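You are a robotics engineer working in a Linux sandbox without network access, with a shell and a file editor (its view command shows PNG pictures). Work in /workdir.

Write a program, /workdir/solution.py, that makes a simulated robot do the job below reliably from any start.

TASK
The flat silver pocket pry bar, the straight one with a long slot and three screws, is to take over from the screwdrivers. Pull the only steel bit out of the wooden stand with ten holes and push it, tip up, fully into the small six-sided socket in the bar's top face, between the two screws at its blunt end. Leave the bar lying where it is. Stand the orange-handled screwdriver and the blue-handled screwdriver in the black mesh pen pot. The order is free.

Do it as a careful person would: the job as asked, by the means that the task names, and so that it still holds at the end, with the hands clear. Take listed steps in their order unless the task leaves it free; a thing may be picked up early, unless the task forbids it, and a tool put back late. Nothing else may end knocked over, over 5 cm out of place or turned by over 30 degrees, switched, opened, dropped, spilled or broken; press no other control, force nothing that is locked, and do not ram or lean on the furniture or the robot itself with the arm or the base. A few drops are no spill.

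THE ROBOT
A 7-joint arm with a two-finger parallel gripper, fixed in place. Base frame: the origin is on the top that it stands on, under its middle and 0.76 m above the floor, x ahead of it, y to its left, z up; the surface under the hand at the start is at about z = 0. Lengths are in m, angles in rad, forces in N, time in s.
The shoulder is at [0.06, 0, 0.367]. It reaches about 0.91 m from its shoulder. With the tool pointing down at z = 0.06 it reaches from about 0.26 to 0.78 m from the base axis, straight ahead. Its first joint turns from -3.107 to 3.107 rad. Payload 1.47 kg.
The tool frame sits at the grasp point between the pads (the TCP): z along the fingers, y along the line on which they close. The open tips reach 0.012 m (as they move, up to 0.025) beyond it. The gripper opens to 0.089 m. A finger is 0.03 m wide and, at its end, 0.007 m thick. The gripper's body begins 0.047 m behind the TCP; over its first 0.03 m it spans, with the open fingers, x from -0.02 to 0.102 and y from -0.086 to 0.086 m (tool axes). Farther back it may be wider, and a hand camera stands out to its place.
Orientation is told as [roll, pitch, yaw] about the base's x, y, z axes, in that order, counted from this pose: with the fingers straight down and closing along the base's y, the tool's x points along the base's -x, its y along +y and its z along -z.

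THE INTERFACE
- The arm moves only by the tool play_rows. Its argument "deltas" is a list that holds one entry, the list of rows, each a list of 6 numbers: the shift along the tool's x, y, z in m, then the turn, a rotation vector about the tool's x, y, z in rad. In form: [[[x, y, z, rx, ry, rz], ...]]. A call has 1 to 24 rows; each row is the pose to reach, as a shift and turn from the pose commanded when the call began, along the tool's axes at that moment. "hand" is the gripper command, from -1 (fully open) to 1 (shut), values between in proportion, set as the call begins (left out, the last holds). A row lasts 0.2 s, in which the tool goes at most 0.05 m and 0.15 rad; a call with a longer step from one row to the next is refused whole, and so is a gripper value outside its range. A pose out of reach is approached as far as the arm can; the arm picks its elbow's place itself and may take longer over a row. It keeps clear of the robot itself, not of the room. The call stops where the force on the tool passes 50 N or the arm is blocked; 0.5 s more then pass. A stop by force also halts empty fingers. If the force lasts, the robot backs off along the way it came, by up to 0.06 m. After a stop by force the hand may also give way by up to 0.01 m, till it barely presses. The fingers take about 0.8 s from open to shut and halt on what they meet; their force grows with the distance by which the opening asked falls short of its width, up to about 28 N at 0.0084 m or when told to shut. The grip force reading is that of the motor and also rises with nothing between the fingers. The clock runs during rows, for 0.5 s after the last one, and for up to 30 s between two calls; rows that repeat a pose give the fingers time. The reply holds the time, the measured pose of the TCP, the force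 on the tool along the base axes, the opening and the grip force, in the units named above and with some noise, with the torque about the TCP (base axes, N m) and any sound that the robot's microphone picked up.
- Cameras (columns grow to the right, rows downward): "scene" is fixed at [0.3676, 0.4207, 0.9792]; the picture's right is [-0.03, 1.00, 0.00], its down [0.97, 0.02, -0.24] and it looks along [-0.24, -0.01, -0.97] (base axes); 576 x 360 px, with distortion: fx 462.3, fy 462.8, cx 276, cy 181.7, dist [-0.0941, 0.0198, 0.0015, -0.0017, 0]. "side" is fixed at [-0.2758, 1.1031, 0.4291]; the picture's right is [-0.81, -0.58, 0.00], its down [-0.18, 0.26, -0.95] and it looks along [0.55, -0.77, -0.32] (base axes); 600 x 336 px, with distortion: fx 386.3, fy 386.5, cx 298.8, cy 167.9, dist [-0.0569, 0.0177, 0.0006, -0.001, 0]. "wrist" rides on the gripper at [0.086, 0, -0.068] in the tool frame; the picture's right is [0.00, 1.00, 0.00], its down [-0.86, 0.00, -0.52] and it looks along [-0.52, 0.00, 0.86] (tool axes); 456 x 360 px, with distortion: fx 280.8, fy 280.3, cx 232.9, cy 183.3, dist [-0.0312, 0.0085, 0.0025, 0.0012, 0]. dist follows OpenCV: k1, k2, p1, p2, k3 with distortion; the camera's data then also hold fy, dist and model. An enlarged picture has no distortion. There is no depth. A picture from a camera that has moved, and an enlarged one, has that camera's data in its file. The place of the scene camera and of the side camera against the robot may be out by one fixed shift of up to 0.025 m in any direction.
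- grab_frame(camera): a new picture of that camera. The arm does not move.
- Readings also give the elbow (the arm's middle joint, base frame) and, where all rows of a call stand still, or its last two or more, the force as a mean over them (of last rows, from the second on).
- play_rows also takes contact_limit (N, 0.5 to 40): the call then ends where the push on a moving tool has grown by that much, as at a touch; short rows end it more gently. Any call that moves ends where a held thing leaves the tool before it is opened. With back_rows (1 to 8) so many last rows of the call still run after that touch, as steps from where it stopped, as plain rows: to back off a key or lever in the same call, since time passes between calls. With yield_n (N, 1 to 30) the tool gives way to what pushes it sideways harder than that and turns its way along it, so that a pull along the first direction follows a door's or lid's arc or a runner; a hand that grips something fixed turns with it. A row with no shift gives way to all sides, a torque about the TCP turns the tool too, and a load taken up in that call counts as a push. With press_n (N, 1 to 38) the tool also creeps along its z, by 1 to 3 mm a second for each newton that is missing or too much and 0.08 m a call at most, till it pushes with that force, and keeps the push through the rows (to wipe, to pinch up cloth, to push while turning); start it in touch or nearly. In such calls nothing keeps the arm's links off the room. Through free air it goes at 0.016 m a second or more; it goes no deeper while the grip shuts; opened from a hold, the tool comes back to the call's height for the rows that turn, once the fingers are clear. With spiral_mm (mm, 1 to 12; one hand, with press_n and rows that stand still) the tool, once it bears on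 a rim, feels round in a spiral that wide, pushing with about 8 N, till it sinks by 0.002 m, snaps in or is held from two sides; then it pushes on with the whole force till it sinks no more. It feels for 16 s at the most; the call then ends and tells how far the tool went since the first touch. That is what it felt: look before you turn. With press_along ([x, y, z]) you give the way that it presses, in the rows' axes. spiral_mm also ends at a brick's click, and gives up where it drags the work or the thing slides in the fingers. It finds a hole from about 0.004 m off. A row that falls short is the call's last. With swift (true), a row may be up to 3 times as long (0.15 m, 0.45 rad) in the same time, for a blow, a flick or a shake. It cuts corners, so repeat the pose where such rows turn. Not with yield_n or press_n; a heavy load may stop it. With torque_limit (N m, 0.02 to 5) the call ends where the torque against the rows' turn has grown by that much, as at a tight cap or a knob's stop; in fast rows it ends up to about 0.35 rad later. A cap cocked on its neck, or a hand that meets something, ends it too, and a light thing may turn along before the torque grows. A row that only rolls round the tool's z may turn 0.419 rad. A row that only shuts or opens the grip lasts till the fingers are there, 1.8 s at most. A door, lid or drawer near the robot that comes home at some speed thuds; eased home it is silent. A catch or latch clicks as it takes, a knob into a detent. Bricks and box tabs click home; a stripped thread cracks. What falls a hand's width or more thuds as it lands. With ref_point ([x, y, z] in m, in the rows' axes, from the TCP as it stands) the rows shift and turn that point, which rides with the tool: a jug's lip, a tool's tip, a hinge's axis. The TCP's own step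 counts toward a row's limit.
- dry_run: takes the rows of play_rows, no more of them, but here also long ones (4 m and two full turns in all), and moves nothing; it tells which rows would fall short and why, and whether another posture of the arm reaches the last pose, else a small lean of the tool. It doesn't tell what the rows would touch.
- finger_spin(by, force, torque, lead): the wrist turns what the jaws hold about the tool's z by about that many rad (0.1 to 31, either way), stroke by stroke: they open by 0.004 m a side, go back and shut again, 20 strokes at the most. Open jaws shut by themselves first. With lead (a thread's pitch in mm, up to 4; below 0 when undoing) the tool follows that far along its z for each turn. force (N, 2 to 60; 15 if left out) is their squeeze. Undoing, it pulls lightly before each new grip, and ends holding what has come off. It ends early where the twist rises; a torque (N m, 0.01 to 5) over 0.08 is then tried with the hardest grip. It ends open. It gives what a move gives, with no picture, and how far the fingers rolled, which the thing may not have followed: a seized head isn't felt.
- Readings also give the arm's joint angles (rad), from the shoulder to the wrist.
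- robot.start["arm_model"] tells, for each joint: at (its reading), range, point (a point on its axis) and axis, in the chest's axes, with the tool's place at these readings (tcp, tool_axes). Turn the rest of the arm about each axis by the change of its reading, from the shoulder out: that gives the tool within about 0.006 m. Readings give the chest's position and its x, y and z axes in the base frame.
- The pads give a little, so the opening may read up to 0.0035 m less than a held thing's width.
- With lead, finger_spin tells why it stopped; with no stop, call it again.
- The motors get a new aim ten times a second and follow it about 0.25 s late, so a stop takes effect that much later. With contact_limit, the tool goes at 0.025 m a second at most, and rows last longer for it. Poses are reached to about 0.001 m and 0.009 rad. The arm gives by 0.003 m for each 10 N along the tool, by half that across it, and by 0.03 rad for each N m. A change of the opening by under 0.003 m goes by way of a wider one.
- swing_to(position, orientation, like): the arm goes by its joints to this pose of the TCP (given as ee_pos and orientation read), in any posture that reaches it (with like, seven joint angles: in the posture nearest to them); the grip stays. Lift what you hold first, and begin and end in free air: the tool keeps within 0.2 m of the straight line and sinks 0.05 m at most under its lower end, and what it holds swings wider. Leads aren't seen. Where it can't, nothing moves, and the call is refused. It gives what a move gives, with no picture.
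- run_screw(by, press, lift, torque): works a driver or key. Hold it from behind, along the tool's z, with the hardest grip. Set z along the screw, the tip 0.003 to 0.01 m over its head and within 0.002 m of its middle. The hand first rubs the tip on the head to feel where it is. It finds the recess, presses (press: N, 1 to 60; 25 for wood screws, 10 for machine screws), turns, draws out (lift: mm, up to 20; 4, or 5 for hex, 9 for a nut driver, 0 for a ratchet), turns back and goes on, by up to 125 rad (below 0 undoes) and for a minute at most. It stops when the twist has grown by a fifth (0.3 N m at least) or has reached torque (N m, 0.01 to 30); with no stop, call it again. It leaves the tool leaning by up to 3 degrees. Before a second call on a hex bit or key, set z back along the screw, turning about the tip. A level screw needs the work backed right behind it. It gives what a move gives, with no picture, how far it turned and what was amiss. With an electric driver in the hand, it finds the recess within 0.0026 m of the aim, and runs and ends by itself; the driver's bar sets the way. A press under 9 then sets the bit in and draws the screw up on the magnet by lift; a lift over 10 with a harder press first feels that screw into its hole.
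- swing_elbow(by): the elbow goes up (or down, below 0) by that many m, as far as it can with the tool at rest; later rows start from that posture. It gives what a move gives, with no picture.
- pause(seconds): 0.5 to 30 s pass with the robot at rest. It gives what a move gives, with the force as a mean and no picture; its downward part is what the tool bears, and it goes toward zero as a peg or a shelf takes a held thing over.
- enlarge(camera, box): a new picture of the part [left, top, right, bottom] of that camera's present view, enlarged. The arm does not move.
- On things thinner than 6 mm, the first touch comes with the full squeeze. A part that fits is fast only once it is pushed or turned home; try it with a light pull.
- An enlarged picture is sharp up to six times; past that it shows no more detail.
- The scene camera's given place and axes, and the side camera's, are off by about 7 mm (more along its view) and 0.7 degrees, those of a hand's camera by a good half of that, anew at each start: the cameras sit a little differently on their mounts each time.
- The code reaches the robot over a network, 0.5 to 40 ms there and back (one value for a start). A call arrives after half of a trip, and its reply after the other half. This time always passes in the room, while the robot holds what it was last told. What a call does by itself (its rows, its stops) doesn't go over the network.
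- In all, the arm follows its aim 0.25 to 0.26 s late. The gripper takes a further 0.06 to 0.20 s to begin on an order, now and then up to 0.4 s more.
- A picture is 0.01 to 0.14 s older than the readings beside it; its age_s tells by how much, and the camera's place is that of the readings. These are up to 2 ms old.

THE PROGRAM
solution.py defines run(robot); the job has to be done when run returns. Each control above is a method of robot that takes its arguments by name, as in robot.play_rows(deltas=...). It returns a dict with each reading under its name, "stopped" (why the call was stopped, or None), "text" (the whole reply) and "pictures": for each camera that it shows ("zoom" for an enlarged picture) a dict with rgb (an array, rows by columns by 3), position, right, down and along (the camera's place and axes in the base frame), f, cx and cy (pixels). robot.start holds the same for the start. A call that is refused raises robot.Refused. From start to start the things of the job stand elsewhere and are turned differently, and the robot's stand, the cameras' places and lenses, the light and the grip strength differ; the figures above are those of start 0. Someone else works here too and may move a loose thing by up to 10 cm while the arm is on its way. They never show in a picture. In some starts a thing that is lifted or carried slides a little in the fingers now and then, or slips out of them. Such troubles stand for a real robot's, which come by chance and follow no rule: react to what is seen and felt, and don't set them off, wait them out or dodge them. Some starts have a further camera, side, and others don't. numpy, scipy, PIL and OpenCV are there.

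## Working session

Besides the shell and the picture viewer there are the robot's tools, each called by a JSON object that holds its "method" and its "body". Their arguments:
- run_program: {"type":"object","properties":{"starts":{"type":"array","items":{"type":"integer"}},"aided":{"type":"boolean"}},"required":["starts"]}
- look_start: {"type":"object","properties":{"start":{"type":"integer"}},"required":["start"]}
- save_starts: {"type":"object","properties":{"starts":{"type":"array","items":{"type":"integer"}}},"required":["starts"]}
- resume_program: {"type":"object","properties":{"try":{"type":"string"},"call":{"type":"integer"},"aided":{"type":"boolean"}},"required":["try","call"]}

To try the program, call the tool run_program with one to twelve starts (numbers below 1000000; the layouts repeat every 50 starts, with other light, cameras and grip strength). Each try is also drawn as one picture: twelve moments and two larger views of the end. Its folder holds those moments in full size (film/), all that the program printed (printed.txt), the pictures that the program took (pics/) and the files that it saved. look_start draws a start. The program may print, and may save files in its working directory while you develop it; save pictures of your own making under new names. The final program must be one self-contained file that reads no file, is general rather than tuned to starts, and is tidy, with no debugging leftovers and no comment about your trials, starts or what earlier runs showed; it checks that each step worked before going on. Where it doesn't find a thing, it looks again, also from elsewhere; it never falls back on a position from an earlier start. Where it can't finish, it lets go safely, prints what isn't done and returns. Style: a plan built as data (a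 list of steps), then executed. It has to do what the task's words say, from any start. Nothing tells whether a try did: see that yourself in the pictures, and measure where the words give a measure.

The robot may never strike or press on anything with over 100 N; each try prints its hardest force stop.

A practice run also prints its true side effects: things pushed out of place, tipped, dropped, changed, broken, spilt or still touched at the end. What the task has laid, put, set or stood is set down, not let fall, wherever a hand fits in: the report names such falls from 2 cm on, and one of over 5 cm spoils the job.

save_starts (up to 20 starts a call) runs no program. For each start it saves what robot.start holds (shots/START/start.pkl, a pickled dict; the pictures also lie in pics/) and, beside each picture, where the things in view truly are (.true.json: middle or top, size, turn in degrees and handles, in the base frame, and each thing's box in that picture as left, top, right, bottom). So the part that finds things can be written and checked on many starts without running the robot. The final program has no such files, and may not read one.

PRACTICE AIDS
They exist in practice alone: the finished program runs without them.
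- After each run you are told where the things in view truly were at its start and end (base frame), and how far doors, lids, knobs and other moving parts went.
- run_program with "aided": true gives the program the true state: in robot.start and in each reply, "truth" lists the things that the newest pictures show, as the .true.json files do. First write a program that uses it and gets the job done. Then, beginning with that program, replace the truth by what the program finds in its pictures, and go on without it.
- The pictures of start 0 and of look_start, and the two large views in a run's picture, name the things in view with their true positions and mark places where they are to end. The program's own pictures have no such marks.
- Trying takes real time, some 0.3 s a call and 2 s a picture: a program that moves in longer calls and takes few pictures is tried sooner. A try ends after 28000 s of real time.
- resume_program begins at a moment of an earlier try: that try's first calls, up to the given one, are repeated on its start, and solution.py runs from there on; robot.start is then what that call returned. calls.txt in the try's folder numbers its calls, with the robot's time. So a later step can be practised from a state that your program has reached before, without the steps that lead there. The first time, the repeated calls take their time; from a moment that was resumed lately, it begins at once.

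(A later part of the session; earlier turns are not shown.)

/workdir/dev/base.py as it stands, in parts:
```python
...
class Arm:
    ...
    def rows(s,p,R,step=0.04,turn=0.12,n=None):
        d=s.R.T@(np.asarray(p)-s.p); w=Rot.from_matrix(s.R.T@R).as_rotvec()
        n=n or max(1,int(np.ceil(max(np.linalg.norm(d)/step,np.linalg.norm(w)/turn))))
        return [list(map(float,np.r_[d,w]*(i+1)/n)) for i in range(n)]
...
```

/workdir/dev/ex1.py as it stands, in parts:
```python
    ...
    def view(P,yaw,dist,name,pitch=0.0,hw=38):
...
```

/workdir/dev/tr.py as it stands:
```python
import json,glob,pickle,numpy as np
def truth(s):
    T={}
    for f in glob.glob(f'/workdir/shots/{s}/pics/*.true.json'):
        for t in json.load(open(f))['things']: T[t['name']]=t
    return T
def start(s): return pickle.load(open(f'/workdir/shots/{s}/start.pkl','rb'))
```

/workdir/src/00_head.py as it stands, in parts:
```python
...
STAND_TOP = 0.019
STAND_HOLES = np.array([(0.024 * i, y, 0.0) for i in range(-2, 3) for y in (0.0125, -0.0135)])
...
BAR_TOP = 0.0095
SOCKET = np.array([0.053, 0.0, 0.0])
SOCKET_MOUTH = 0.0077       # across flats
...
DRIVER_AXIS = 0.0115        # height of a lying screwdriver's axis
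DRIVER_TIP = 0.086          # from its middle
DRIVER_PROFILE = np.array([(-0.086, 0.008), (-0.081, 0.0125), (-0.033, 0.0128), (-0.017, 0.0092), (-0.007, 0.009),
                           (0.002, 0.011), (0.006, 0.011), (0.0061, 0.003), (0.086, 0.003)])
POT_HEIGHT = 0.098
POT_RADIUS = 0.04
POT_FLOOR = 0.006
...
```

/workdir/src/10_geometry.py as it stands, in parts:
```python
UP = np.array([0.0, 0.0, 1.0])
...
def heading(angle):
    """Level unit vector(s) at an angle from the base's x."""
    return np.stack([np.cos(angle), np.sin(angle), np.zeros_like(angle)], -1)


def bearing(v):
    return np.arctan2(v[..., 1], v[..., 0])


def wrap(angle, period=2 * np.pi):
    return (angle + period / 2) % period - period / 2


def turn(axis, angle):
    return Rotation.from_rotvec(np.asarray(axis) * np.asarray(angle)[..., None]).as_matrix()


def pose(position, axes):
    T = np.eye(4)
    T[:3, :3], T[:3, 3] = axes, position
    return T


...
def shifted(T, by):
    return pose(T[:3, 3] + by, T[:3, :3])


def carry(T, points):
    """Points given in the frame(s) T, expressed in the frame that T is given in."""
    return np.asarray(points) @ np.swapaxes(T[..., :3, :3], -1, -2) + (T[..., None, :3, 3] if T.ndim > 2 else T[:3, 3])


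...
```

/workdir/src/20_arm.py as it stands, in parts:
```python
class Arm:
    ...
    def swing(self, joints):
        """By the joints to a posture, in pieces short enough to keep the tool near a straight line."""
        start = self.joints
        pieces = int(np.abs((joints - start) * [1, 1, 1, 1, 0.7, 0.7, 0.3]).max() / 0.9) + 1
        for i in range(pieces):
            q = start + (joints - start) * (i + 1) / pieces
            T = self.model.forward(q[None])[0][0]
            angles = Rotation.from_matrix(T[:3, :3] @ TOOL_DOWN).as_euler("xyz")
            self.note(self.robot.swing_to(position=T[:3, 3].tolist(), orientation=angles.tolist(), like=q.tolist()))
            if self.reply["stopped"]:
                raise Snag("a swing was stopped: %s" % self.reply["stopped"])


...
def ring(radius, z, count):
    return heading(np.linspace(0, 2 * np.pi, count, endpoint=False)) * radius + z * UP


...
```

View /workdir/dev/v.png

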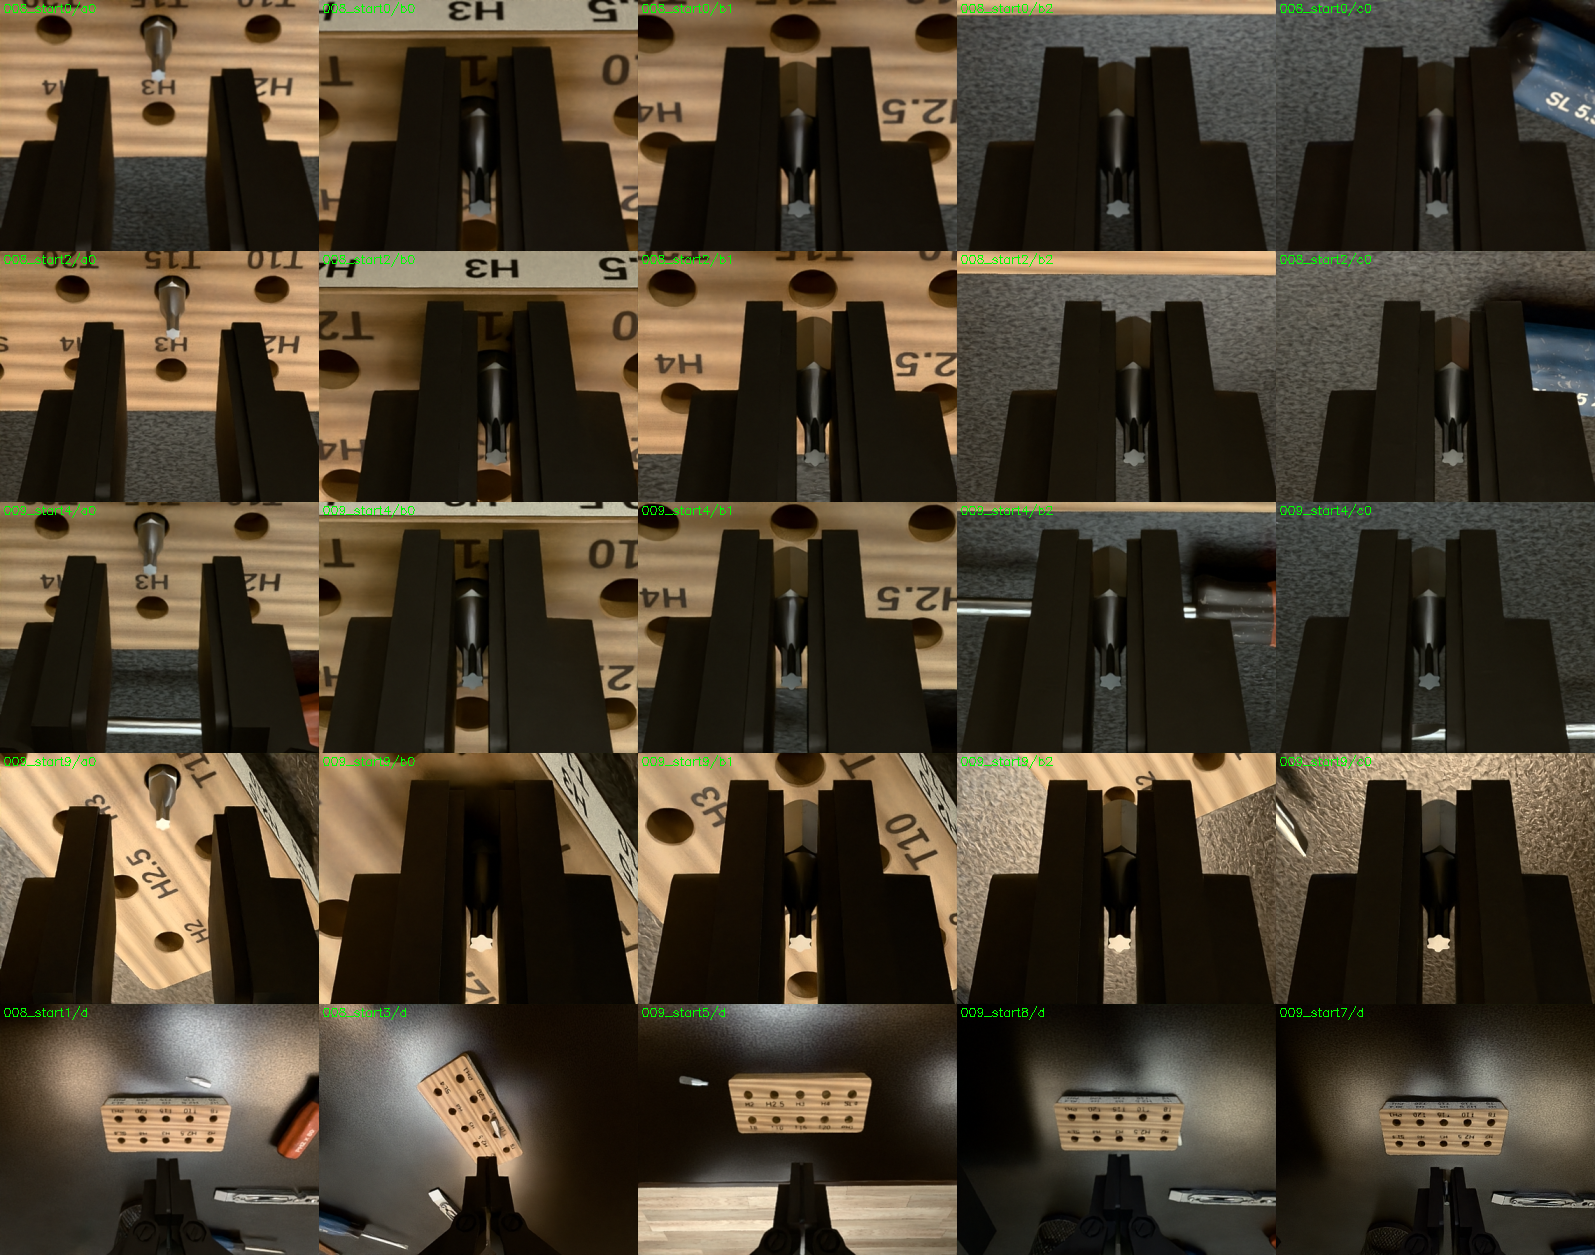

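```bash
mkdir -p /workdir/src && cd /workdir && cat > src/30_vision.py <<'E'


class View:
    """An undistorted picture with its camera's pose (x right, y down, z along the view)."""

    def __init__(self, picture, camera=None):
        self.rgb = picture["rgb"].astype(np.float32)
        self.given = pose(picture["position"], np.c_[picture["right"], picture["down"], picture["along"]])
        self.camera = self.given if camera is None else camera
        self.K = np.array([[picture["f"], 0, picture["cx"]], [0, picture["f"], picture["cy"]], [0, 0, 1]])

    def pixels(self, points):
        local = carry(np.linalg.inv(self.camera), points) @ self.K.T
        return local[..., :2] / np.maximum(local[..., 2:], 1e-6)

    def sees(self, points):
        uv = self.pixels(points)
        return np.all((uv > 0) & (uv < self.rgb.shape[1::-1]), -1)

    def flatten(self, plane, half, pitch):
        """The picture laid onto a frame's x-y plane, `half` cells to each side, and which cells it covers."""
        local = np.linalg.inv(self.camera) @ plane
        cells = np.array([[pitch, 0, -half * pitch], [0, pitch, -half * pitch], [0, 0, 1]])
        H, size = self.K @ local[:3, [0, 1, 3]] @ cells, (2 * half + 1,) * 2
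        shrink = pitch * self.K[0, 0] / np.linalg.norm(local[:3, 3])
        rgb = cv2.GaussianBlur(self.rgb, (0, 0), 0.4 * shrink) if shrink > 1.2 else self.rgb
        flags = cv2.WARP_INVERSE_MAP | cv2.INTER_LINEAR
        covered = cv2.warpPerspective(np.ones(rgb.shape[:2], np.float32), H, size, flags=flags)
        return cv2.warpPerspective(rgb, H, size, flags=flags, borderMode=cv2.BORDER_REPLICATE), covered


def blur(image, sigma):
    return cv2.GaussianBlur(image, (0, 0), sigma)


def edge_field(rgb):
    """Edge directions as (cos, sin) of twice their angle: about 1 long on a clean edge of either polarity."""
    level = blur(np.log(rgb + 12), 0.8)
    gx, gy = cv2.Sobel(level, cv2.CV_32F, 1, 0) / 8, cv2.Sobel(level, cv2.CV_32F, 0, 1) / 8
    energy = (gx * gx + gy * gy).mean(2)
    field = np.dstack([(gx * gx - gy * gy).mean(2), 2 * (gx * gy).mean(2)])
    return field / (0.5 * energy + 1.3 * blur(energy, 2.5) + 0.015 ** 2)[..., None]


def tint(hue, spread, saturation):
    def share(rgb):
        h, s, v = cv2.split(cv2.cvtColor(blur(rgb, 0.8) / 255, cv2.COLOR_RGB2HSV))
        return (np.clip(2 - np.abs(wrap(h - hue, 360)) / spread, 0, 1) * np.clip((s - saturation) / 0.15, 0, 1)
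                * np.clip(v / 0.06 - 0.5, 0, 1))
    return share


def light(rgb):
    level = np.log(rgb.mean(2) + 12)
    return np.tanh((level - blur(level, 12)) / 0.25)


def dark(rgb):
    return np.clip((130 - rgb.max(2)) / 40, -1, 1) - np.clip((rgb.max(2) - rgb.min(2) - 20) / 20, 0, 1)


def circle(radius, x=0.0, y=0.0, corners=32):
    return ring(radius, 0, corners)[:, :2] + (x, y)


def box(left, right, half_width):
    return np.array([(left, -half_width), (right, -half_width), (right, half_width), (left, half_width)])


def mirrored(profile):
    return np.vstack([profile, profile[::-1] * [1, -1]])


class Shape:
    """A thing seen from above, as marks (height, colour or None for an outline, polygons, weight)."""

    def __init__(self, period, *marks):
        self.period, self.marks = period, marks
        self.reach = max(np.linalg.norm(polygon, axis=1).max() for mark in marks for polygon in mark[2])

    def stencil(self, mark, yaw, half, pitch):
        _, colour, polygons, weight = mark
        polygons = [polygon @ turn(UP, yaw)[:2, :2].T / pitch + half for polygon in polygons]
        image = np.zeros((2 * half + 1, 2 * half + 1, 1 if colour else 2), np.float32)
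        if colour:
            cv2.fillPoly(image, [np.rint(polygon * 16).astype(np.int32) for polygon in polygons], 1, shift=4)
            return image * (weight / image.sum())
        starts = np.vstack(polygons)
        sides = np.vstack([np.roll(polygon, -1, 0) for polygon in polygons]) - starts
        lengths = np.linalg.norm(sides, axis=1)
        counts = np.ceil(lengths).astype(int)
        points = np.vstack([start + np.outer((np.arange(n) + 0.5) / n, side) for start, side, n in zip(starts, sides, counts)])
        values = np.repeat(-heading(2 * bearing(sides))[:, :2] * (lengths / counts)[:, None], counts, 0)
        cells, rest = points.astype(int), points % 1
        for step in product((0, 1), repeat=2):
            share = np.abs(1 - np.array(step) - rest).prod(1, keepdims=True)
            np.add.at(image, (cells[:, 1] + step[1], cells[:, 0] + step[0]), values * share)
        return image * np.float32(weight / lengths.sum())

    def scores(self, view, plane, span, pitch, yaws):
        """How well the shape fits at each yaw and each cell within `span` cells of the plane's origin."""
        half = int(self.reach / pitch) + 3
        total = np.zeros((len(yaws), 2 * span + 1, 2 * span + 1), np.float32)
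        for mark in self.marks:
            rgb, covered = view.flatten(shifted(plane, mark[0] * plane[:3, 2]), span + half + 4, pitch)
            layer = (np.atleast_3d((mark[1] or edge_field)(rgb)) * covered[..., None])[4:-4, 4:-4].astype(np.float32)
            for i, yaw in enumerate(yaws):
                total[i] += cv2.matchTemplate(layer, self.stencil(mark, yaw, half, pitch), cv2.TM_CCORR)
        return total

    def search(self, view, plane, radius, pitch, swing=np.pi, count=1):
        """The best fits near a pose and in its plane, as (score, pose)."""
        step, span = 2 * pitch / self.reach, int(radius / pitch) + 1
        if swing >= self.period / 2:
            yaws = np.linspace(0, self.period, int(self.period / step) + 1, endpoint=False)
        else:
            yaws = np.arange(-np.ceil(swing / step), np.ceil(swing / step) + 1) * step
        total = self.scores(view, plane, span, pitch, yaws)
        best, fits = total.max(0), []
        for _ in range(count):
            row, column = np.unravel_index(best.argmax(), best.shape)
            guess = np.array([(column - span) * pitch, (row - span) * pitch, 0])
            fits.append(self.polish(view, plane @ pose(guess, turn(UP, yaws[total[:, row, column].argmax()])), pitch))
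            cv2.circle(best, (int(column), int(row)), int(0.6 * self.reach / pitch), -1, -1)
        return sorted(fits, key=lambda fit: -fit[0])

    def polish(self, view, plane, pitch):
        step = pitch / self.reach
        yaws = np.arange(-2, 3) * step if self.period else np.zeros(1)
        total = self.scores(view, plane, 2, pitch, yaws)
        top = np.array(np.unravel_index(total.argmax(), total.shape))
        place = top - (np.array(total.shape) - 1) / 2
        for axis, ahead in enumerate(np.eye(3, dtype=int)):
            if 0 < top[axis] < total.shape[axis] - 1:
                a, b, c = (total[tuple(top + k * ahead)] for k in (-1, 0, 1))
                place[axis] += (a - c) / (2 * (a - 2 * b + c) - 1e-9)
        return float(total.max()), plane @ pose([place[2] * pitch, place[1] * pitch, 0], turn(UP, place[0] * step))


def driver_shape(colour):
    profile = DRIVER_PROFILE
    return Shape(2 * np.pi, (0, None, [mirrored(profile[:7])], 0.4), (0, None, [box(0.006, DRIVER_TIP, 0.003)], 0.3),
                 (0, colour, [box(-0.082, -0.02, 0.009)], 0.4), (0, colour, [box(-0.014, 0.08, 0.008)], -0.3))


BAR_OUTLINE = np.array([(-63, -9), (78, -9), (78, -2.5), (68, -2.5), (68, 2.5), (78, 2.5), (78, 9), (48, 9), (47, 5), (42, 2),
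                        (32, 9), (-63, 9)]) / 1000
BAR_SCREWS = [circle(0.004, -0.049), circle(0.004, 0.0365, -0.001), circle(0.004, 0.0617)]
HEXAGON = circle(SOCKET_MOUTH / np.sqrt(3), corners=6)[:, ::-1]
SHAPES = {
    "stand": Shape(np.pi, (0, None, [box(-0.064, 0.064, 0.028)], 0.5), (0, tint(30, 14, 0.15), [box(-0.06, 0.06, 0.025)], 0.2),
                   (0, None, [circle(0.0041, x, y) for x, y, _ in STAND_HOLES], 0.4)),
    "bar": Shape(2 * np.pi, (0, None, [BAR_OUTLINE], 0.5), (0, light, [BAR_OUTLINE], 0.3),
                 (0, None, BAR_SCREWS + [HEXAGON + SOCKET[:2], box(-0.037, 0.024, 0.004)], 0.4)),
    "pot": Shape(0, (0, None, [circle(POT_RADIUS)], 0.6), (POT_FLOOR - POT_HEIGHT, None, [circle(POT_RADIUS - 0.001)], 0.4),
                 (0, dark, [circle(POT_RADIUS - 0.004)], 0.2)),
    "orange": driver_shape(tint(12, 9, 0.45)),
    "blue": driver_shape(tint(212, 28, 0.2)),
}
LEVELS = {"stand": STAND_TOP, "bar": BAR_TOP, "pot": POT_HEIGHT, "orange": DRIVER_AXIS, "blue": DRIVER_AXIS}
E
cat > dev/lib.py <<'E'
import glob,sys,os,time,pickle
sys.path.insert(0,'/workdir/dev')
from tr import *
for _f in sorted(glob.glob('/workdir/src/[0-9]*.py')): exec(compile(open(_f).read(),_f,'exec'))
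NAMES={'stand':'bit stand','bar':'pocket pry bar','pot':'pen pot','orange':'cross screwdriver','blue':'flat screwdriver'}
def undist(p):
    K=np.array([[p['f'],0,p['cx']],[0,p['fy'],p['cy']],[0,0,1]]); K2=K.copy(); K2[1,1]=p['f']
    q=dict(p); q['rgb']=cv2.undistort(p['rgb'],K,p['dist'],None,K2); return q
E
cat > dev/t2.py <<'E'
from lib import *
cv2.setNumThreads(1)
for s in map(int,sys.argv[1:]):
    v=View(undist(start(s)['pictures']['scene'])); T=truth(s); t0=time.time()
    c=v.camera[:3,3]-v.camera[:3,2]*v.camera[2,3]/v.camera[2,2]
    out='%2d'%s
    for n,sh in SHAPES.items():
        fits=sh.search(v,pose([c[0],c[1],LEVELS[n]],np.eye(3)),0.45,0.0025,count=3)
        t=T.get(NAMES[n])
        if t is None: out+=' | %s hid %.2f'%(n[:3],fits[0][0]); continue
        d=[np.linalg.norm(f[1][:2,3]-t['centre'][:2]) for f in fits]
        good=[f[0] for f,e in zip(fits,d) if e<0.04]; bad=[f[0] for f,e in zip(fits,d) if e>=0.04]
        out+=' | %s %.2f/%.2f %2.0f%s'%(n[:3],max(good+[0]),max(bad+[0]),min(min(d)*1000,99),'!' if d[0]>0.04 else ' ')
    print(out,'%.1fs'%(time.time()-t0),flush=True)
E
cd dev; (python3 t2.py $(seq 0 17) > o1.txt &  python3 t2.py $(seq 18 34) > o2.txt; wait); cat o1.txt o2.txt
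```

```text
Still running in the background as job /tmp/bash_jobs.1000/2fd348633b6d (pid 1846).
```

```bash
cd /workdir/dev; cat o1.txt o2.txt; top -bn1 | head -12
```

```text
 0 | sta 0.79/0.49 12  | bar 0.66/0.50 13  | pot 0.91/0.41 12  | ora 0.73/0.55 12  | blu 0.65/0.54 16  34.1s
 1 | sta 0.77/0.45  8  | bar hid 0.61 | pot 0.86/0.47  8  | ora 0.63/0.43  9  | blu 0.59/0.41  8  37.5s
 2 | sta 0.74/0.48 15  | bar hid 0.59 | pot 0.70/0.48 14  | ora 0.69/0.47 12  | blu 0.51/0.42 11  36.3s
 3 | sta hid 0.74 | bar hid 0.56 | pot 0.78/0.42 11  | ora 0.71/0.42 10  | blu 0.60/0.49  8  35.5s
 4 | sta 0.60/0.49 12  | bar 0.61/0.59 13  | pot 0.00/0.39 99! | ora 0.59/0.44 14  | blu 0.00/0.50 99! 31.9s
 5 | sta 0.73/0.47  9  | bar 0.00/0.68 99! | pot 0.48/0.39 10  | ora 0.72/0.44  8  | blu 0.63/0.48  2  32.6s
 6 | sta hid 0.74 | bar hid 0.60 | pot 0.70/0.47  8  | ora 0.69/0.48 14  | blu 0.50/0.36 10  35.9s
 7 | sta 0.80/0.50  8  | bar 0.63/0.54 11  | pot 0.64/0.45  8  | ora 0.74/0.47  9  | blu 0.68/0.56 12  44.1s
 8 | sta 0.71/0.42 15  | bar 0.61/0.58 14  | pot 0.69/0.56 15  | ora 0.72/0.45 11  | blu 0.67/0.55 14  43.9s
 9 | sta 0.67/0.43 20  | bar 0.66/0.66 22! | pot 0.60/0.38 22  | ora 0.71/0.49 25  | blu 0.49/0.39 24  45.3s
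10 | sta hid 0.73 | bar hid 0.56 | pot 0.80/0.60 19  | ora 0.72/0.62 19  | blu 0.58/0.39 19  42.8s
11 | sta 0.70/0.43 20  | bar 0.63/0.56 22  | pot 0.61/0.46 16  | ora 0.76/0.54 23  | blu 0.68/0.58 23  42.5s
12 | sta 0.79/0.51  6  | bar 0.65/0.54  9  | pot 0.84/0.39  7  | ora 0.69/0.54 12  | blu 0.57/0.49 10  34.7s
13 | sta 0.69/0.51 10  | bar 0.63/0.57 10  | pot 0.56/0.42  8  | ora 0.76/0.59  8  | blu 0.55/0.42 10  35.6s
14 | sta 0.59/0.44 24  | bar 0.66/0.55 19  | pot 0.73/0.45 17  | ora 0.74/0.48 17  | blu 0.51/0.36 16  35.3s
15 | sta 0.73/0.50  8  | bar 0.61/0.56  8  | pot 0.64/0.50  5  | ora 0.75/0.50  7  | blu 0.57/0.38  4  47.2s
18 | sta 0.77/0.50 27  | bar 0.00/0.62 99! | pot 0.59/0.52 23  | ora 0.72/0.48 24  | blu 0.46/0.42 24  35.7s
19 | sta 0.67/0.44 26  | bar hid 0.62 | pot 0.79/0.42 19  | ora 0.75/0.48 24  | blu 0.46/0.50 23! 38.1s
20 | sta 0.76/0.43 16  | bar 0.54/0.59 20! | pot 0.68/0.63 19  | ora 0.70/0.53 27  | blu 0.42/0.40 17  38.1s
21 | sta 0.75/0.45 12  | bar 0.66/0.56 11  | pot 0.83/0.39 14  | ora 0.73/0.48 12  | blu 0.71/0.56 11  33.8s
22 | sta 0.70/0.44 11  | bar hid 0.63 | pot 0.72/0.40  9  | ora 0.70/0.52 14  | blu 0.57/0.38 12  31.4s
23 | sta 0.64/0.41 17  | bar hid 0.61 | pot 0.73/0.66 13  | ora 0.73/0.47 23  | blu 0.57/0.50 17  33.1s
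24 | sta hid 0.71 | bar 0.67/0.59  7  | pot 0.65/0.41 10  | ora 0.75/0.58  4  | blu 0.58/0.43  9  36.6s
25 | sta hid 0.64 | bar hid 0.63 | pot 0.68/0.00 11  | ora 0.81/0.50  9  | blu 0.57/0.57 12  44.7s
26 | sta 0.69/0.45 24  | bar 0.66/0.51 20  | pot 0.81/0.42 21  | ora 0.80/0.52 25  | blu 0.57/0.44 19  45.5s
27 | sta hid 0.72 | bar hid 0.56 | pot 0.71/0.40  4  | ora 0.75/0.50 15  | blu 0.46/0.44 17  44.8s
28 | sta 0.74/0.46  5  | bar 0.63/0.50 19  | pot 0.69/0.41 11  | ora 0.77/0.51 13  | blu 0.48/0.41 16  41.7s
29 | sta 0.77/0.43 32  | bar hid 0.65 | pot 0.75/0.44 30  | ora 0.75/0.57 32  | blu 0.77/0.55 31  40.7s
30 | sta hid 0.78 | bar hid 0.61 | pot 0.75/0.42  8  | ora 0.81/0.46  4  | blu 0.46/0.44  2  33.0s
31 | sta hid 0.76 | bar hid 0.57 | pot 0.78/0.42 25  | ora 0.70/0.51 30  | blu 0.42/0.47 31! 36.4s
32 | sta 0.89/0.56  7  | bar 0.60/0.55  5  | pot 0.74/0.41  6  | ora 0.72/0.56  6  | blu 0.74/0.46  5  38.4s
33 | sta 0.81/0.53  8  | bar 0.61/0.58  8  | pot 0.71/0.00 10  | ora 0.72/0.46 13  | blu 0.53/0.58  9! 47.7s
top - 18:11:23 up 43 min,  0 users,  load average: 2.20, 1.86, 1.05
Tasks: 78 total, 3 running, 75 sleep, 0 d-sleep, 0 stopped, 0 zombie
%Cpu(s): 97.7 us,  2.3 sy,  0.0 ni,  0.0 id,  0.0 wa,  0.0 hi,  0.0 si,  0.0 st 
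MiB Mem :   3987.3 total,   3350.1 free,    499.1 used,    356.2 buff/cache     
MiB Swap:      0.0 total,      0.0 free,      0.0 used.   3488.2 avail Mem 

  PID USER      PR  NI    VIRT    RES    SHR S  %CPU  %MEM     TIME+ COMMAND
 1853 agent     20   0  587652 185444  56516 R  98.8   4.5   9:54.31 python3.13
 1856 agent     20   0  536692 142788  56628 R  98.8   3.5   9:55.34 python3.13
    1 root      10 -10   67524  13212   9972 S   0.0   0.3   0:13.29 process_a+
    2 root      20   0       0      0      0 S   0.0   0.0   0:00.00 kthreadd
    3 root      20   0       0      0      0 S   0.0   0.0   0:00.00 pool_work+
```

```bash
cd /workdir; pkill -f t2.py; python3 - <<'E'
import re
s=open('src/30_vision.py').read()
a=s.index('class Shape:'); b=s.index('def driver_shape')
new='''class Shape:
    """A thing seen from above, as marks (height, colour or None for an outline, polygons) that all have to show."""

    def __init__(self, period, *marks):
        self.period, self.marks = period, marks
        self.reach = max(np.linalg.norm(polygon, axis=1).max() for mark in marks for polygon in mark[2])

    def stencil(self, mark, yaw, half, pitch):
        _, colour, polygons = mark
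        polygons = [polygon @ turn(UP, yaw)[:2, :2].T / pitch + half for polygon in polygons]
        image = np.zeros((2 * half + 1, 2 * half + 1, 1 if colour else 2), np.float32)
        if colour:
            inside = cv2.fillPoly(image[..., 0], [np.rint(p * 16).astype(np.int32) for p in polygons], 1, shift=4)
            around = cv2.dilate(inside, np.ones((7, 7))) - cv2.dilate(inside, np.ones((3, 3)))
            return (inside / inside.sum() - around / around.sum())[..., None]
        starts = np.vstack(polygons)
        sides = np.vstack([np.roll(polygon, -1, 0) for polygon in polygons]) - starts
        lengths = np.linalg.norm(sides, axis=1)
        side = np.repeat(np.arange(len(sides)), np.ceil(lengths).astype(int))
        counts = np.bincount(side)[side]
        points = starts[side] + sides[side] * ((np.arange(len(side)) - np.searchsorted(side, side) + 0.5) / counts)[:, None]
        values = -heading(2 * bearing(sides))[side, :2] * (lengths[side] / counts / lengths.sum())[:, None]
        cells, rest = points.astype(int), points % 1
        for step in product((0, 1), repeat=2):
            share = np.abs(1 - np.array(step) - rest).prod(1, keepdims=True)
            np.add.at(image, (cells[:, 1] + step[1], cells[:, 0] + step[0]), values * share)
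        return image

    def scores(self, view, plane, span, pitch, yaws, pool=1):
        """The fit at each yaw and each cell within `span` cells of the plane's origin; a cell is `pool` pitches wide."""
        half = int(self.reach / pitch / pool) + 5
        total = np.ones((len(yaws), 2 * span + 1, 2 * span + 1), np.float32)
        for mark in self.marks:
            rgb, covered = view.flatten(shifted(plane, mark[0] * plane[:3, 2]), (span + half) * pool, pitch)
            layer = (np.atleast_3d((mark[1] or edge_field)(rgb)) * covered[..., None]).astype(np.float32)
            layer = np.atleast_3d(blur(layer, 0.4 * pool)[::pool, ::pool] if pool > 1 else layer).copy()
            for i, yaw in enumerate(yaws):
                total[i] *= np.maximum(cv2.matchTemplate(layer, self.stencil(mark, yaw, half, pitch * pool), cv2.TM_CCORR), 0.02)
        return total ** (1 / len(self.marks))

    def search(self, view, plane, radius, pitch, swing=np.pi, count=1):
        """The best fits near a pose and in its plane, as (score, pose)."""
        pool = 2 if radius > 25 * pitch else 1
        cell = pool * pitch
        step, span = 2 * cell / self.reach, int(radius / cell) + 1
        if swing >= self.period / 2:
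            yaws = np.linspace(0, self.period, int(self.period / step) + 1, endpoint=False)
        else:
            yaws = np.arange(-np.ceil(swing / step), np.ceil(swing / step) + 1) * step
        total = self.scores(view, plane, span, pitch, yaws, pool)
        best, fits = total.max(0), []
        for _ in range(count):
            row, column = np.unravel_index(best.argmax(), best.shape)
            guess = pose([(column - span) * cell, (row - span) * cell, 0], turn(UP, yaws[total[:, row, column].argmax()]))
            fits.append(self.polish(view, plane @ guess, pitch, pool + 1))
            cv2.circle(best, (int(column), int(row)), int(0.6 * self.reach / cell), -1, -1)
        return sorted(fits, key=lambda fit: -fit[0])

    def polish(self, view, plane, pitch, span):
        step = pitch / self.reach
        total = self.scores(view, plane, span, pitch, np.arange(-span, span + 1) * step if self.period else np.zeros(1))
        top = np.array(np.unravel_index(total.argmax(), total.shape))
        place = top - (np.array(total.shape) - 1) / 2
        for axis, ahead in enumerate(np.eye(3, dtype=int)):
            if 0 < top[axis] < total.shape[axis] - 1:
                a, b, c = (total[tuple(top + k * ahead)] for k in (-1, 0, 1))
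                place[axis] += (a - c) / (2 * (a - 2 * b + c) - 1e-9)
        return float(total.max()), plane @ pose([place[2] * pitch, place[1] * pitch, 0], turn(UP, place[0] * step))


'''
tail='''def driver_shape(colour):
    return Shape(2 * np.pi, (0, None, [mirrored(DRIVER_PROFILE[:7])]), (0, None, [box(0.006, DRIVER_TIP, 0.003)]),
                 (0, colour, [mirrored(DRIVER_PROFILE[:4])]))


BAR_OUTLINE = np.array([(-63, -9), (78, -9), (78, -2.5), (68, -2.5), (68, 2.5), (78, 2.5), (78, 9), (48, 9), (47, 5), (42, 2),
                        (32, 9), (-63, 9)]) / 1000
BAR_SCREWS = [circle(0.004, -0.049), circle(0.004, 0.0365, -0.001), circle(0.004, 0.0617)]
HEXAGON = circle(SOCKET_MOUTH / np.sqrt(3), corners=6)[:, ::-1]
SHAPES = {
    "stand": Shape(np.pi, (0, None, [box(-0.064, 0.064, 0.028)]), (0, None, [circle(0.0041, x, y) for x, y, _ in STAND_HOLES])),
    "bar": Shape(2 * np.pi, (0, None, [BAR_OUTLINE]), (0, light, [BAR_OUTLINE]),
                 (0, None, BAR_SCREWS + [HEXAGON + SOCKET[:2], box(-0.037, 0.024, 0.004)])),
    "pot": Shape(0, (0, None, [circle(POT_RADIUS)]), (POT_FLOOR - POT_HEIGHT, None, [circle(POT_RADIUS - 0.001)])),
    "orange": driver_shape(tint(12, 9, 0.45)),
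    "blue": driver_shape(tint(212, 28, 0.2)),
}
LEVELS = {"stand": STAND_TOP, "bar": BAR_TOP, "pot": POT_HEIGHT, "orange": DRIVER_AXIS, "blue": DRIVER_AXIS}
'''
open('src/30_vision.py','w').write(s[:a]+new+tail)
E
cat >> dev/lib.py <<'E'
def true_poses(T):
    out={}
    for n,k in NAMES.items():
        if k in T: out[n]=pose([*T[k]['centre'][:2],LEVELS[n]],turn(UP,np.radians(T[k]['yaw'])))
    if 'pry bar side socket' in T:
        s=T['pry bar side socket']; S=np.array(s['top']); a=np.radians(s['yaw']+92)
        out['bar']=pose([*(S-0.053*heading(a+np.radians(88)))[:2],BAR_TOP],turn(UP,a+np.radians(88)))
        if 'stand' not in out: out['stand']=pose([*(S+turn(UP,a)@np.array([-0.123,-0.203,0]))[:2],STAND_TOP],turn(UP,a+np.pi/2))
    return out
E
cat > dev/t2.py <<'E'
from lib import *
cv2.setNumThreads(1)
for s in map(int,sys.argv[1:]):
    v=View(undist(start(s)['pictures']['scene'])); T=true_poses(truth(s)); t0=time.time()
    c=v.camera[:3,3]-v.camera[:3,2]*v.camera[2,3]/v.camera[2,2]
    out='%2d'%s
    for n,sh in SHAPES.items():
        fits=sh.search(v,pose([c[0],c[1],LEVELS[n]],np.eye(3)),0.42,0.002,count=4)
        t=T.get(n)
        if t is None: out+=' | %s hid %.2f     '%(n[:3],fits[0][0]); continue
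        d=[np.linalg.norm(f[1][:2,3]-t[:2,3]) for f in fits]
        good=[f[0] for f,e in zip(fits,d) if e<0.045]; bad=[f[0] for f,e in zip(fits,d) if e>=0.045]
        out+=' | %s %.2f/%.2f %2.0f%s'%(n[:3],max(good+[0]),max(bad+[0]),min(min(d)*1000,99),'!' if d[0]>0.045 else ' ')
    print(out,'%.1fs'%(time.time()-t0),'%.2f'%max(np.linalg.norm(t[:2,3]-c[:2]) for t in T.values()),flush=True)
E
cd dev; export OMP_NUM_THREADS=1 OPENBLAS_NUM_THREADS=1; (timeout 500 python3 t2.py $(seq 0 17) > o1.txt &  timeout 500 python3 t2.py $(seq 18 34) > o2.txt; wait); cat o1.txt o2.txt
```

```text
 0 | sta 0.71/0.37 11  | bar 0.49/0.41 15  | pot 0.63/0.19 12  | ora 0.65/0.40 12  | blu 0.58/0.42 12  7.5s 0.34
 1 | sta 0.67/0.35  8  | bar 0.49/0.39  9  | pot 0.65/0.23  8  | ora 0.53/0.27  8  | blu 0.47/0.28  8  7.0s 0.22
 2 | sta 0.67/0.34 14  | bar 0.43/0.42 15  | pot 0.44/0.21 14  | ora 0.58/0.33 12  | blu 0.46/0.19 12  7.3s 0.34
 3 | sta 0.68/0.37 13  | bar 0.00/0.39 99! | pot 0.52/0.28 11  | ora 0.57/0.27 11  | blu 0.48/0.28  7  7.3s 0.32
 4 | sta 0.45/0.31 11  | bar 0.40/0.41 15! | pot 0.00/0.30 99! | ora 0.48/0.26 15  | blu 0.35/0.23 17  7.0s 0.27
 5 | sta 0.57/0.32  9  | bar 0.00/0.53 99! | pot 0.33/0.25 10  | ora 0.56/0.36  8  | blu 0.53/0.33  7  7.3s 0.35
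 6 | sta 0.61/0.31 13  | bar 0.49/0.38 10  | pot 0.49/0.24  8  | ora 0.55/0.34 14  | blu 0.29/0.18  9  6.9s 0.31
 7 | sta 0.81/0.42  8  | bar 0.46/0.44 14  | pot 0.47/0.25  7  | ora 0.60/0.32  9  | blu 0.55/0.36 12  6.8s 0.32
 8 | sta 0.58/0.31 15  | bar 0.39/0.47 16! | pot 0.49/0.23 15  | ora 0.62/0.28 10  | blu 0.58/0.35 14  6.5s 0.39
 9 | sta 0.58/0.26 20  | bar 0.54/0.50 23  | pot 0.40/0.25 21  | ora 0.60/0.25 24  | blu 0.45/0.24 23  6.8s 0.39
10 | sta 0.68/0.33 19  | bar 0.41/0.39 26  | pot 0.59/0.35 19  | ora 0.60/0.45 19  | blu 0.50/0.23 18  5.9s 0.40
11 | sta 0.58/0.32 20  | bar 0.46/0.50 23! | pot 0.40/0.25 21  | ora 0.67/0.31 24  | blu 0.63/0.31 23  7.1s 0.26
12 | sta 0.78/0.39  6  | bar 0.51/0.41  8  | pot 0.66/0.21  7  | ora 0.55/0.35 11  | blu 0.49/0.26 10  6.9s 0.29
13 | sta 0.58/0.35 10  | bar 0.44/0.50  8! | pot 0.32/0.24  8  | ora 0.63/0.35 11  | blu 0.46/0.30  9  6.6s 0.36
14 | sta 0.49/0.23 24  | bar 0.45/0.47 18! | pot 0.51/0.22 18  | ora 0.62/0.36 17  | blu 0.40/0.17 16  6.1s 0.38
15 | sta 0.59/0.32  8  | bar 0.00/0.44 99! | pot 0.40/0.23  5  | ora 0.64/0.33  7  | blu 0.48/0.16  4  7.0s 0.37
16 | sta 0.44/0.26 15  | bar 0.40/0.43  2! | pot 0.56/0.20  8  | ora 0.47/0.32 14  | blu 0.54/0.35 13  7.4s 0.39
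17 | sta 0.28/0.22 24  | bar 0.45/0.41 22  | pot 0.48/0.21 24  | ora 0.61/0.34 23  | blu 0.40/0.33 22  6.9s 0.30
18 | sta 0.61/0.36 27  | bar 0.00/0.52 99! | pot 0.45/0.25 23  | ora 0.61/0.37 24  | blu 0.39/0.19 24  6.6s 0.36
19 | sta 0.55/0.32 26  | bar 0.47/0.47 26! | pot 0.57/0.23 19  | ora 0.44/0.25 27  | blu 0.38/0.34 20  6.9s 0.27
20 | sta 0.68/0.32 16  | bar 0.00/0.53 99! | pot 0.48/0.21 19  | ora 0.61/0.36 26  | blu 0.38/0.25 16  6.7s 0.39
21 | sta 0.63/0.33 12  | bar 0.47/0.34 12  | pot 0.59/0.21 14  | ora 0.55/0.34  7  | blu 0.64/0.34 11  6.0s 0.21
22 | sta 0.62/0.34 12  | bar 0.47/0.43 13  | pot 0.46/0.22  8  | ora 0.57/0.35 13  | blu 0.50/0.22 12  6.7s 0.29
23 | sta 0.50/0.27 17  | bar 0.44/0.55 10! | pot 0.54/0.32 14  | ora 0.62/0.34 23  | blu 0.49/0.29 17  7.0s 0.34
24 | sta 0.61/0.33 10  | bar 0.45/0.49  7! | pot 0.49/0.27 10  | ora 0.66/0.42  3  | blu 0.51/0.33  9  7.3s 0.27
25 | sta 0.57/0.29  9  | bar 0.44/0.38 10  | pot 0.48/0.20 10  | ora 0.66/0.31  9  | blu 0.54/0.37 12  7.1s 0.40
26 | sta 0.60/0.33 25  | bar 0.46/0.44 19  | pot 0.60/0.21 21  | ora 0.64/0.36 24  | blu 0.40/0.21 19  6.9s 0.35
27 | sta 0.55/0.29 12  | bar 0.00/0.41 99! | pot 0.50/0.23 14  | ora 0.60/0.39 14  | blu 0.40/0.26 17  7.5s 0.36
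28 | sta 0.57/0.32  5  | bar 0.43/0.44 13! | pot 0.46/0.20 11  | ora 0.58/0.37 13  | blu 0.33/0.19 16  6.6s 0.39
29 | sta 0.76/0.36 32  | bar 0.48/0.41 31  | pot 0.52/0.22 29  | ora 0.61/0.30 30  | blu 0.64/0.34 31  6.3s 0.32
30 | sta 0.72/0.37  5  | bar 0.47/0.36  3  | pot 0.55/0.22  8  | ora 0.67/0.28  4  | blu 0.22/0.19  3  6.3s 0.37
31 | sta 0.59/0.31 28  | bar 0.00/0.48 99! | pot 0.61/0.23 25  | ora 0.62/0.39 30  | blu 0.28/0.21 30  6.2s 0.38
32 | sta 0.76/0.42  6  | bar 0.00/0.40 99! | pot 0.52/0.24  5  | ora 0.62/0.40  5  | blu 0.56/0.26  5  7.3s 0.32
33 | sta 0.69/0.40  8  | bar 0.44/0.38  9  | pot 0.50/0.21 10  | ora 0.60/0.28 13  | blu 0.47/0.40  9  6.3s 0.34
34 | sta 0.74/0.34  6  | bar 0.50/0.41  8  | pot 0.54/0.27  2  | ora 0.57/0.26  9  | blu 0.55/0.32  9  8.1s 0.35
```

```bash
cd /workdir/dev; cat > t3.py <<'E'
from lib import *
n=sys.argv[1]; rows=[]
for s in map(int,sys.argv[2:]):
    v=View(undist(start(s)['pictures']['scene'])); T=true_poses(truth(s))
    c=v.camera[:3,3]-v.camera[:3,2]*v.camera[2,3]/v.camera[2,2]
    fits=SHAPES[n].search(v,pose([c[0],c[1],LEVELS[n]],np.eye(3)),0.42,0.002,count=4)
    row=[]
    for sc,F in fits+[SHAPES[n].search(v,T[n],0.03,0.002,0.1)[0]]:
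        im=v.flatten(F,130,0.001)[0][80:180,:,::-1].astype(np.uint8).copy(); cv2.putText(im,'%d %.2f'%(s,sc),(2,12),0,0.4,(0,255,0),1); row.append(im)
    rows.append(np.hstack(row))
cv2.imwrite('v.png',np.vstack(rows))
E
python3 t3.py bar 3 5 15 18 20 27 31 32
```

```text
(no output)
```

View /workdir/dev/v.png

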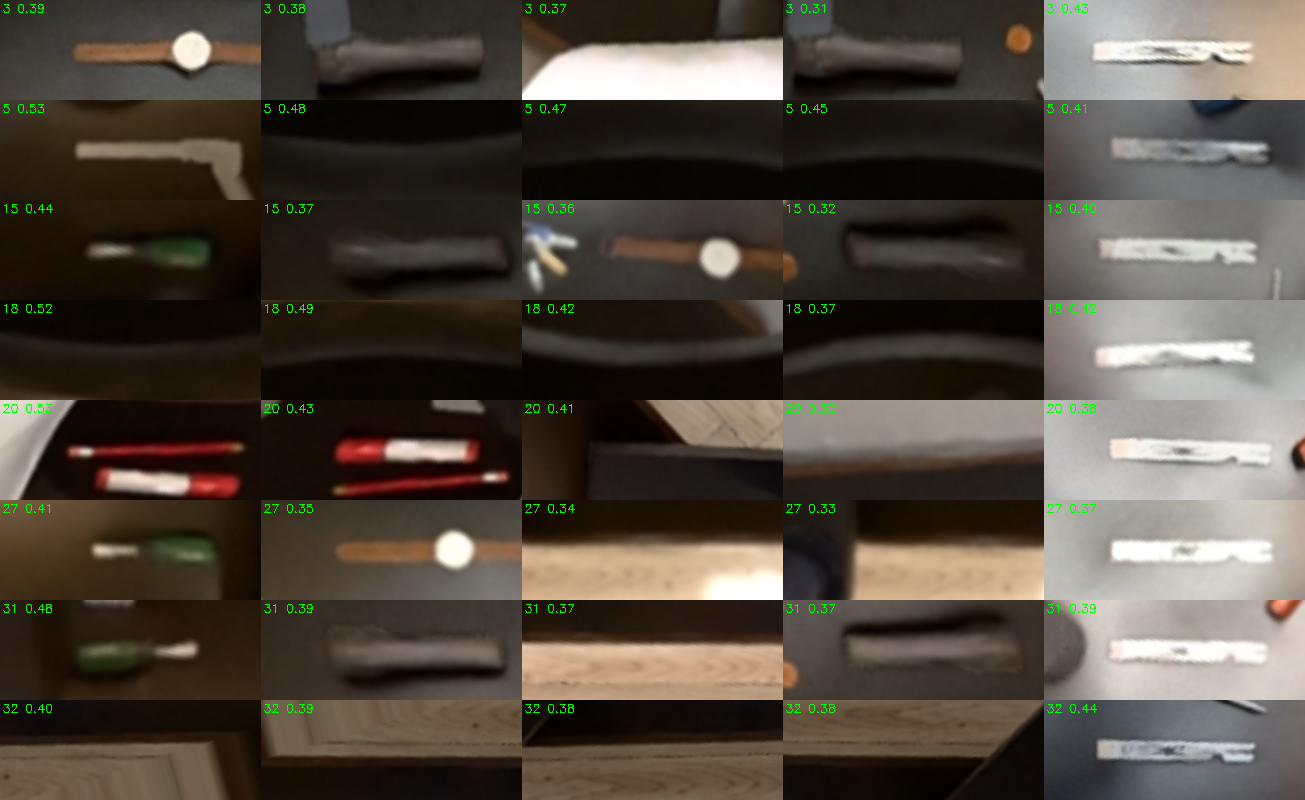

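```bash
cd /workdir; python3 - <<'E'
s=open('src/30_vision.py').read()
s=s.replace('''    level = np.log(rgb.mean(2) + 12)
    return np.tanh((level - blur(level, 12)) / 0.25)
''','''    level = np.log(rgb.min(2) + 80)
    return np.tanh((level - blur(level, 12)) / 0.2)
''')
a=s.index('def dark('); b=s.index('def circle')
s=s[:a]+s[b:]
s=s.replace('''(0, None, [BAR_OUTLINE]), (0, light, [BAR_OUTLINE]),''','''(0, None, [BAR_OUTLINE]), (0, light, [BAR_OUTLINE]), (0, light, [BAR_OUTLINE]),
                 (0, None, [box(x, x, 0.008) for x in (-0.078, -0.063, 0.078)]),''')
open('src/30_vision.py','w').write(s)
E
cd dev; sed -i 's/for n,sh in SHAPES.items():/for n,sh in [(k,SHAPES[k]) for k in os.environ.get("N"," ".join(SHAPES)).split()]:/' t2.py; export OMP_NUM_THREADS=1 OPENBLAS_NUM_THREADS=1 N=bar; (timeout 500 python3 t2.py $(seq 0 17) > o1.txt &  timeout 500 python3 t2.py $(seq 18 34) > o2.txt; wait); paste o1.txt o2.txt
```

```text
 0 | bar 0.55/0.39 13  3.0s 0.34	18 | bar 0.44/0.46 23! 2.9s 0.36
 1 | bar 0.47/0.34  9  3.0s 0.22	19 | bar 0.46/0.44 22  3.1s 0.27
 2 | bar 0.49/0.44 14  3.0s 0.34	20 | bar 0.00/0.51 99! 2.9s 0.39
 3 | bar 0.39/0.35  8  3.0s 0.32	21 | bar 0.54/0.39 11  2.8s 0.21
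 4 | bar 0.44/0.42 13  2.8s 0.27	22 | bar 0.41/0.35 12  2.8s 0.29
 5 | bar 0.45/0.49  8! 3.0s 0.35	23 | bar 0.48/0.45 20  2.8s 0.34
 6 | bar 0.50/0.28 10  3.2s 0.31	24 | bar 0.52/0.45  7  2.6s 0.27
 7 | bar 0.46/0.40  9  2.9s 0.32	25 | bar 0.58/0.41 11  2.9s 0.40
 8 | bar 0.43/0.47 14! 3.0s 0.39	26 | bar 0.57/0.39 20  2.8s 0.35
 9 | bar 0.57/0.48 23  3.0s 0.39	27 | bar 0.42/0.41 30  2.8s 0.36
10 | bar 0.45/0.39 18  3.0s 0.40	28 | bar 0.49/0.42 11  2.9s 0.39
11 | bar 0.47/0.29 22  3.1s 0.26	29 | bar 0.57/0.38 31  3.0s 0.32
12 | bar 0.53/0.39  8  3.0s 0.29	30 | bar 0.48/0.36  3  3.0s 0.37
13 | bar 0.50/0.47  9  2.8s 0.36	31 | bar 0.00/0.47 99! 2.7s 0.38
14 | bar 0.48/0.42 18  2.7s 0.38	32 | bar 0.49/0.36  4  2.9s 0.32
15 | bar 0.00/0.40 99! 2.9s 0.37	33 | bar 0.51/0.40  8  2.9s 0.34
16 | bar 0.42/0.44 13! 2.6s 0.39	34 | bar 0.00/0.41 99! 2.6s 0.35
17 | bar 0.00/0.42 99! 2.7s 0.30	
```

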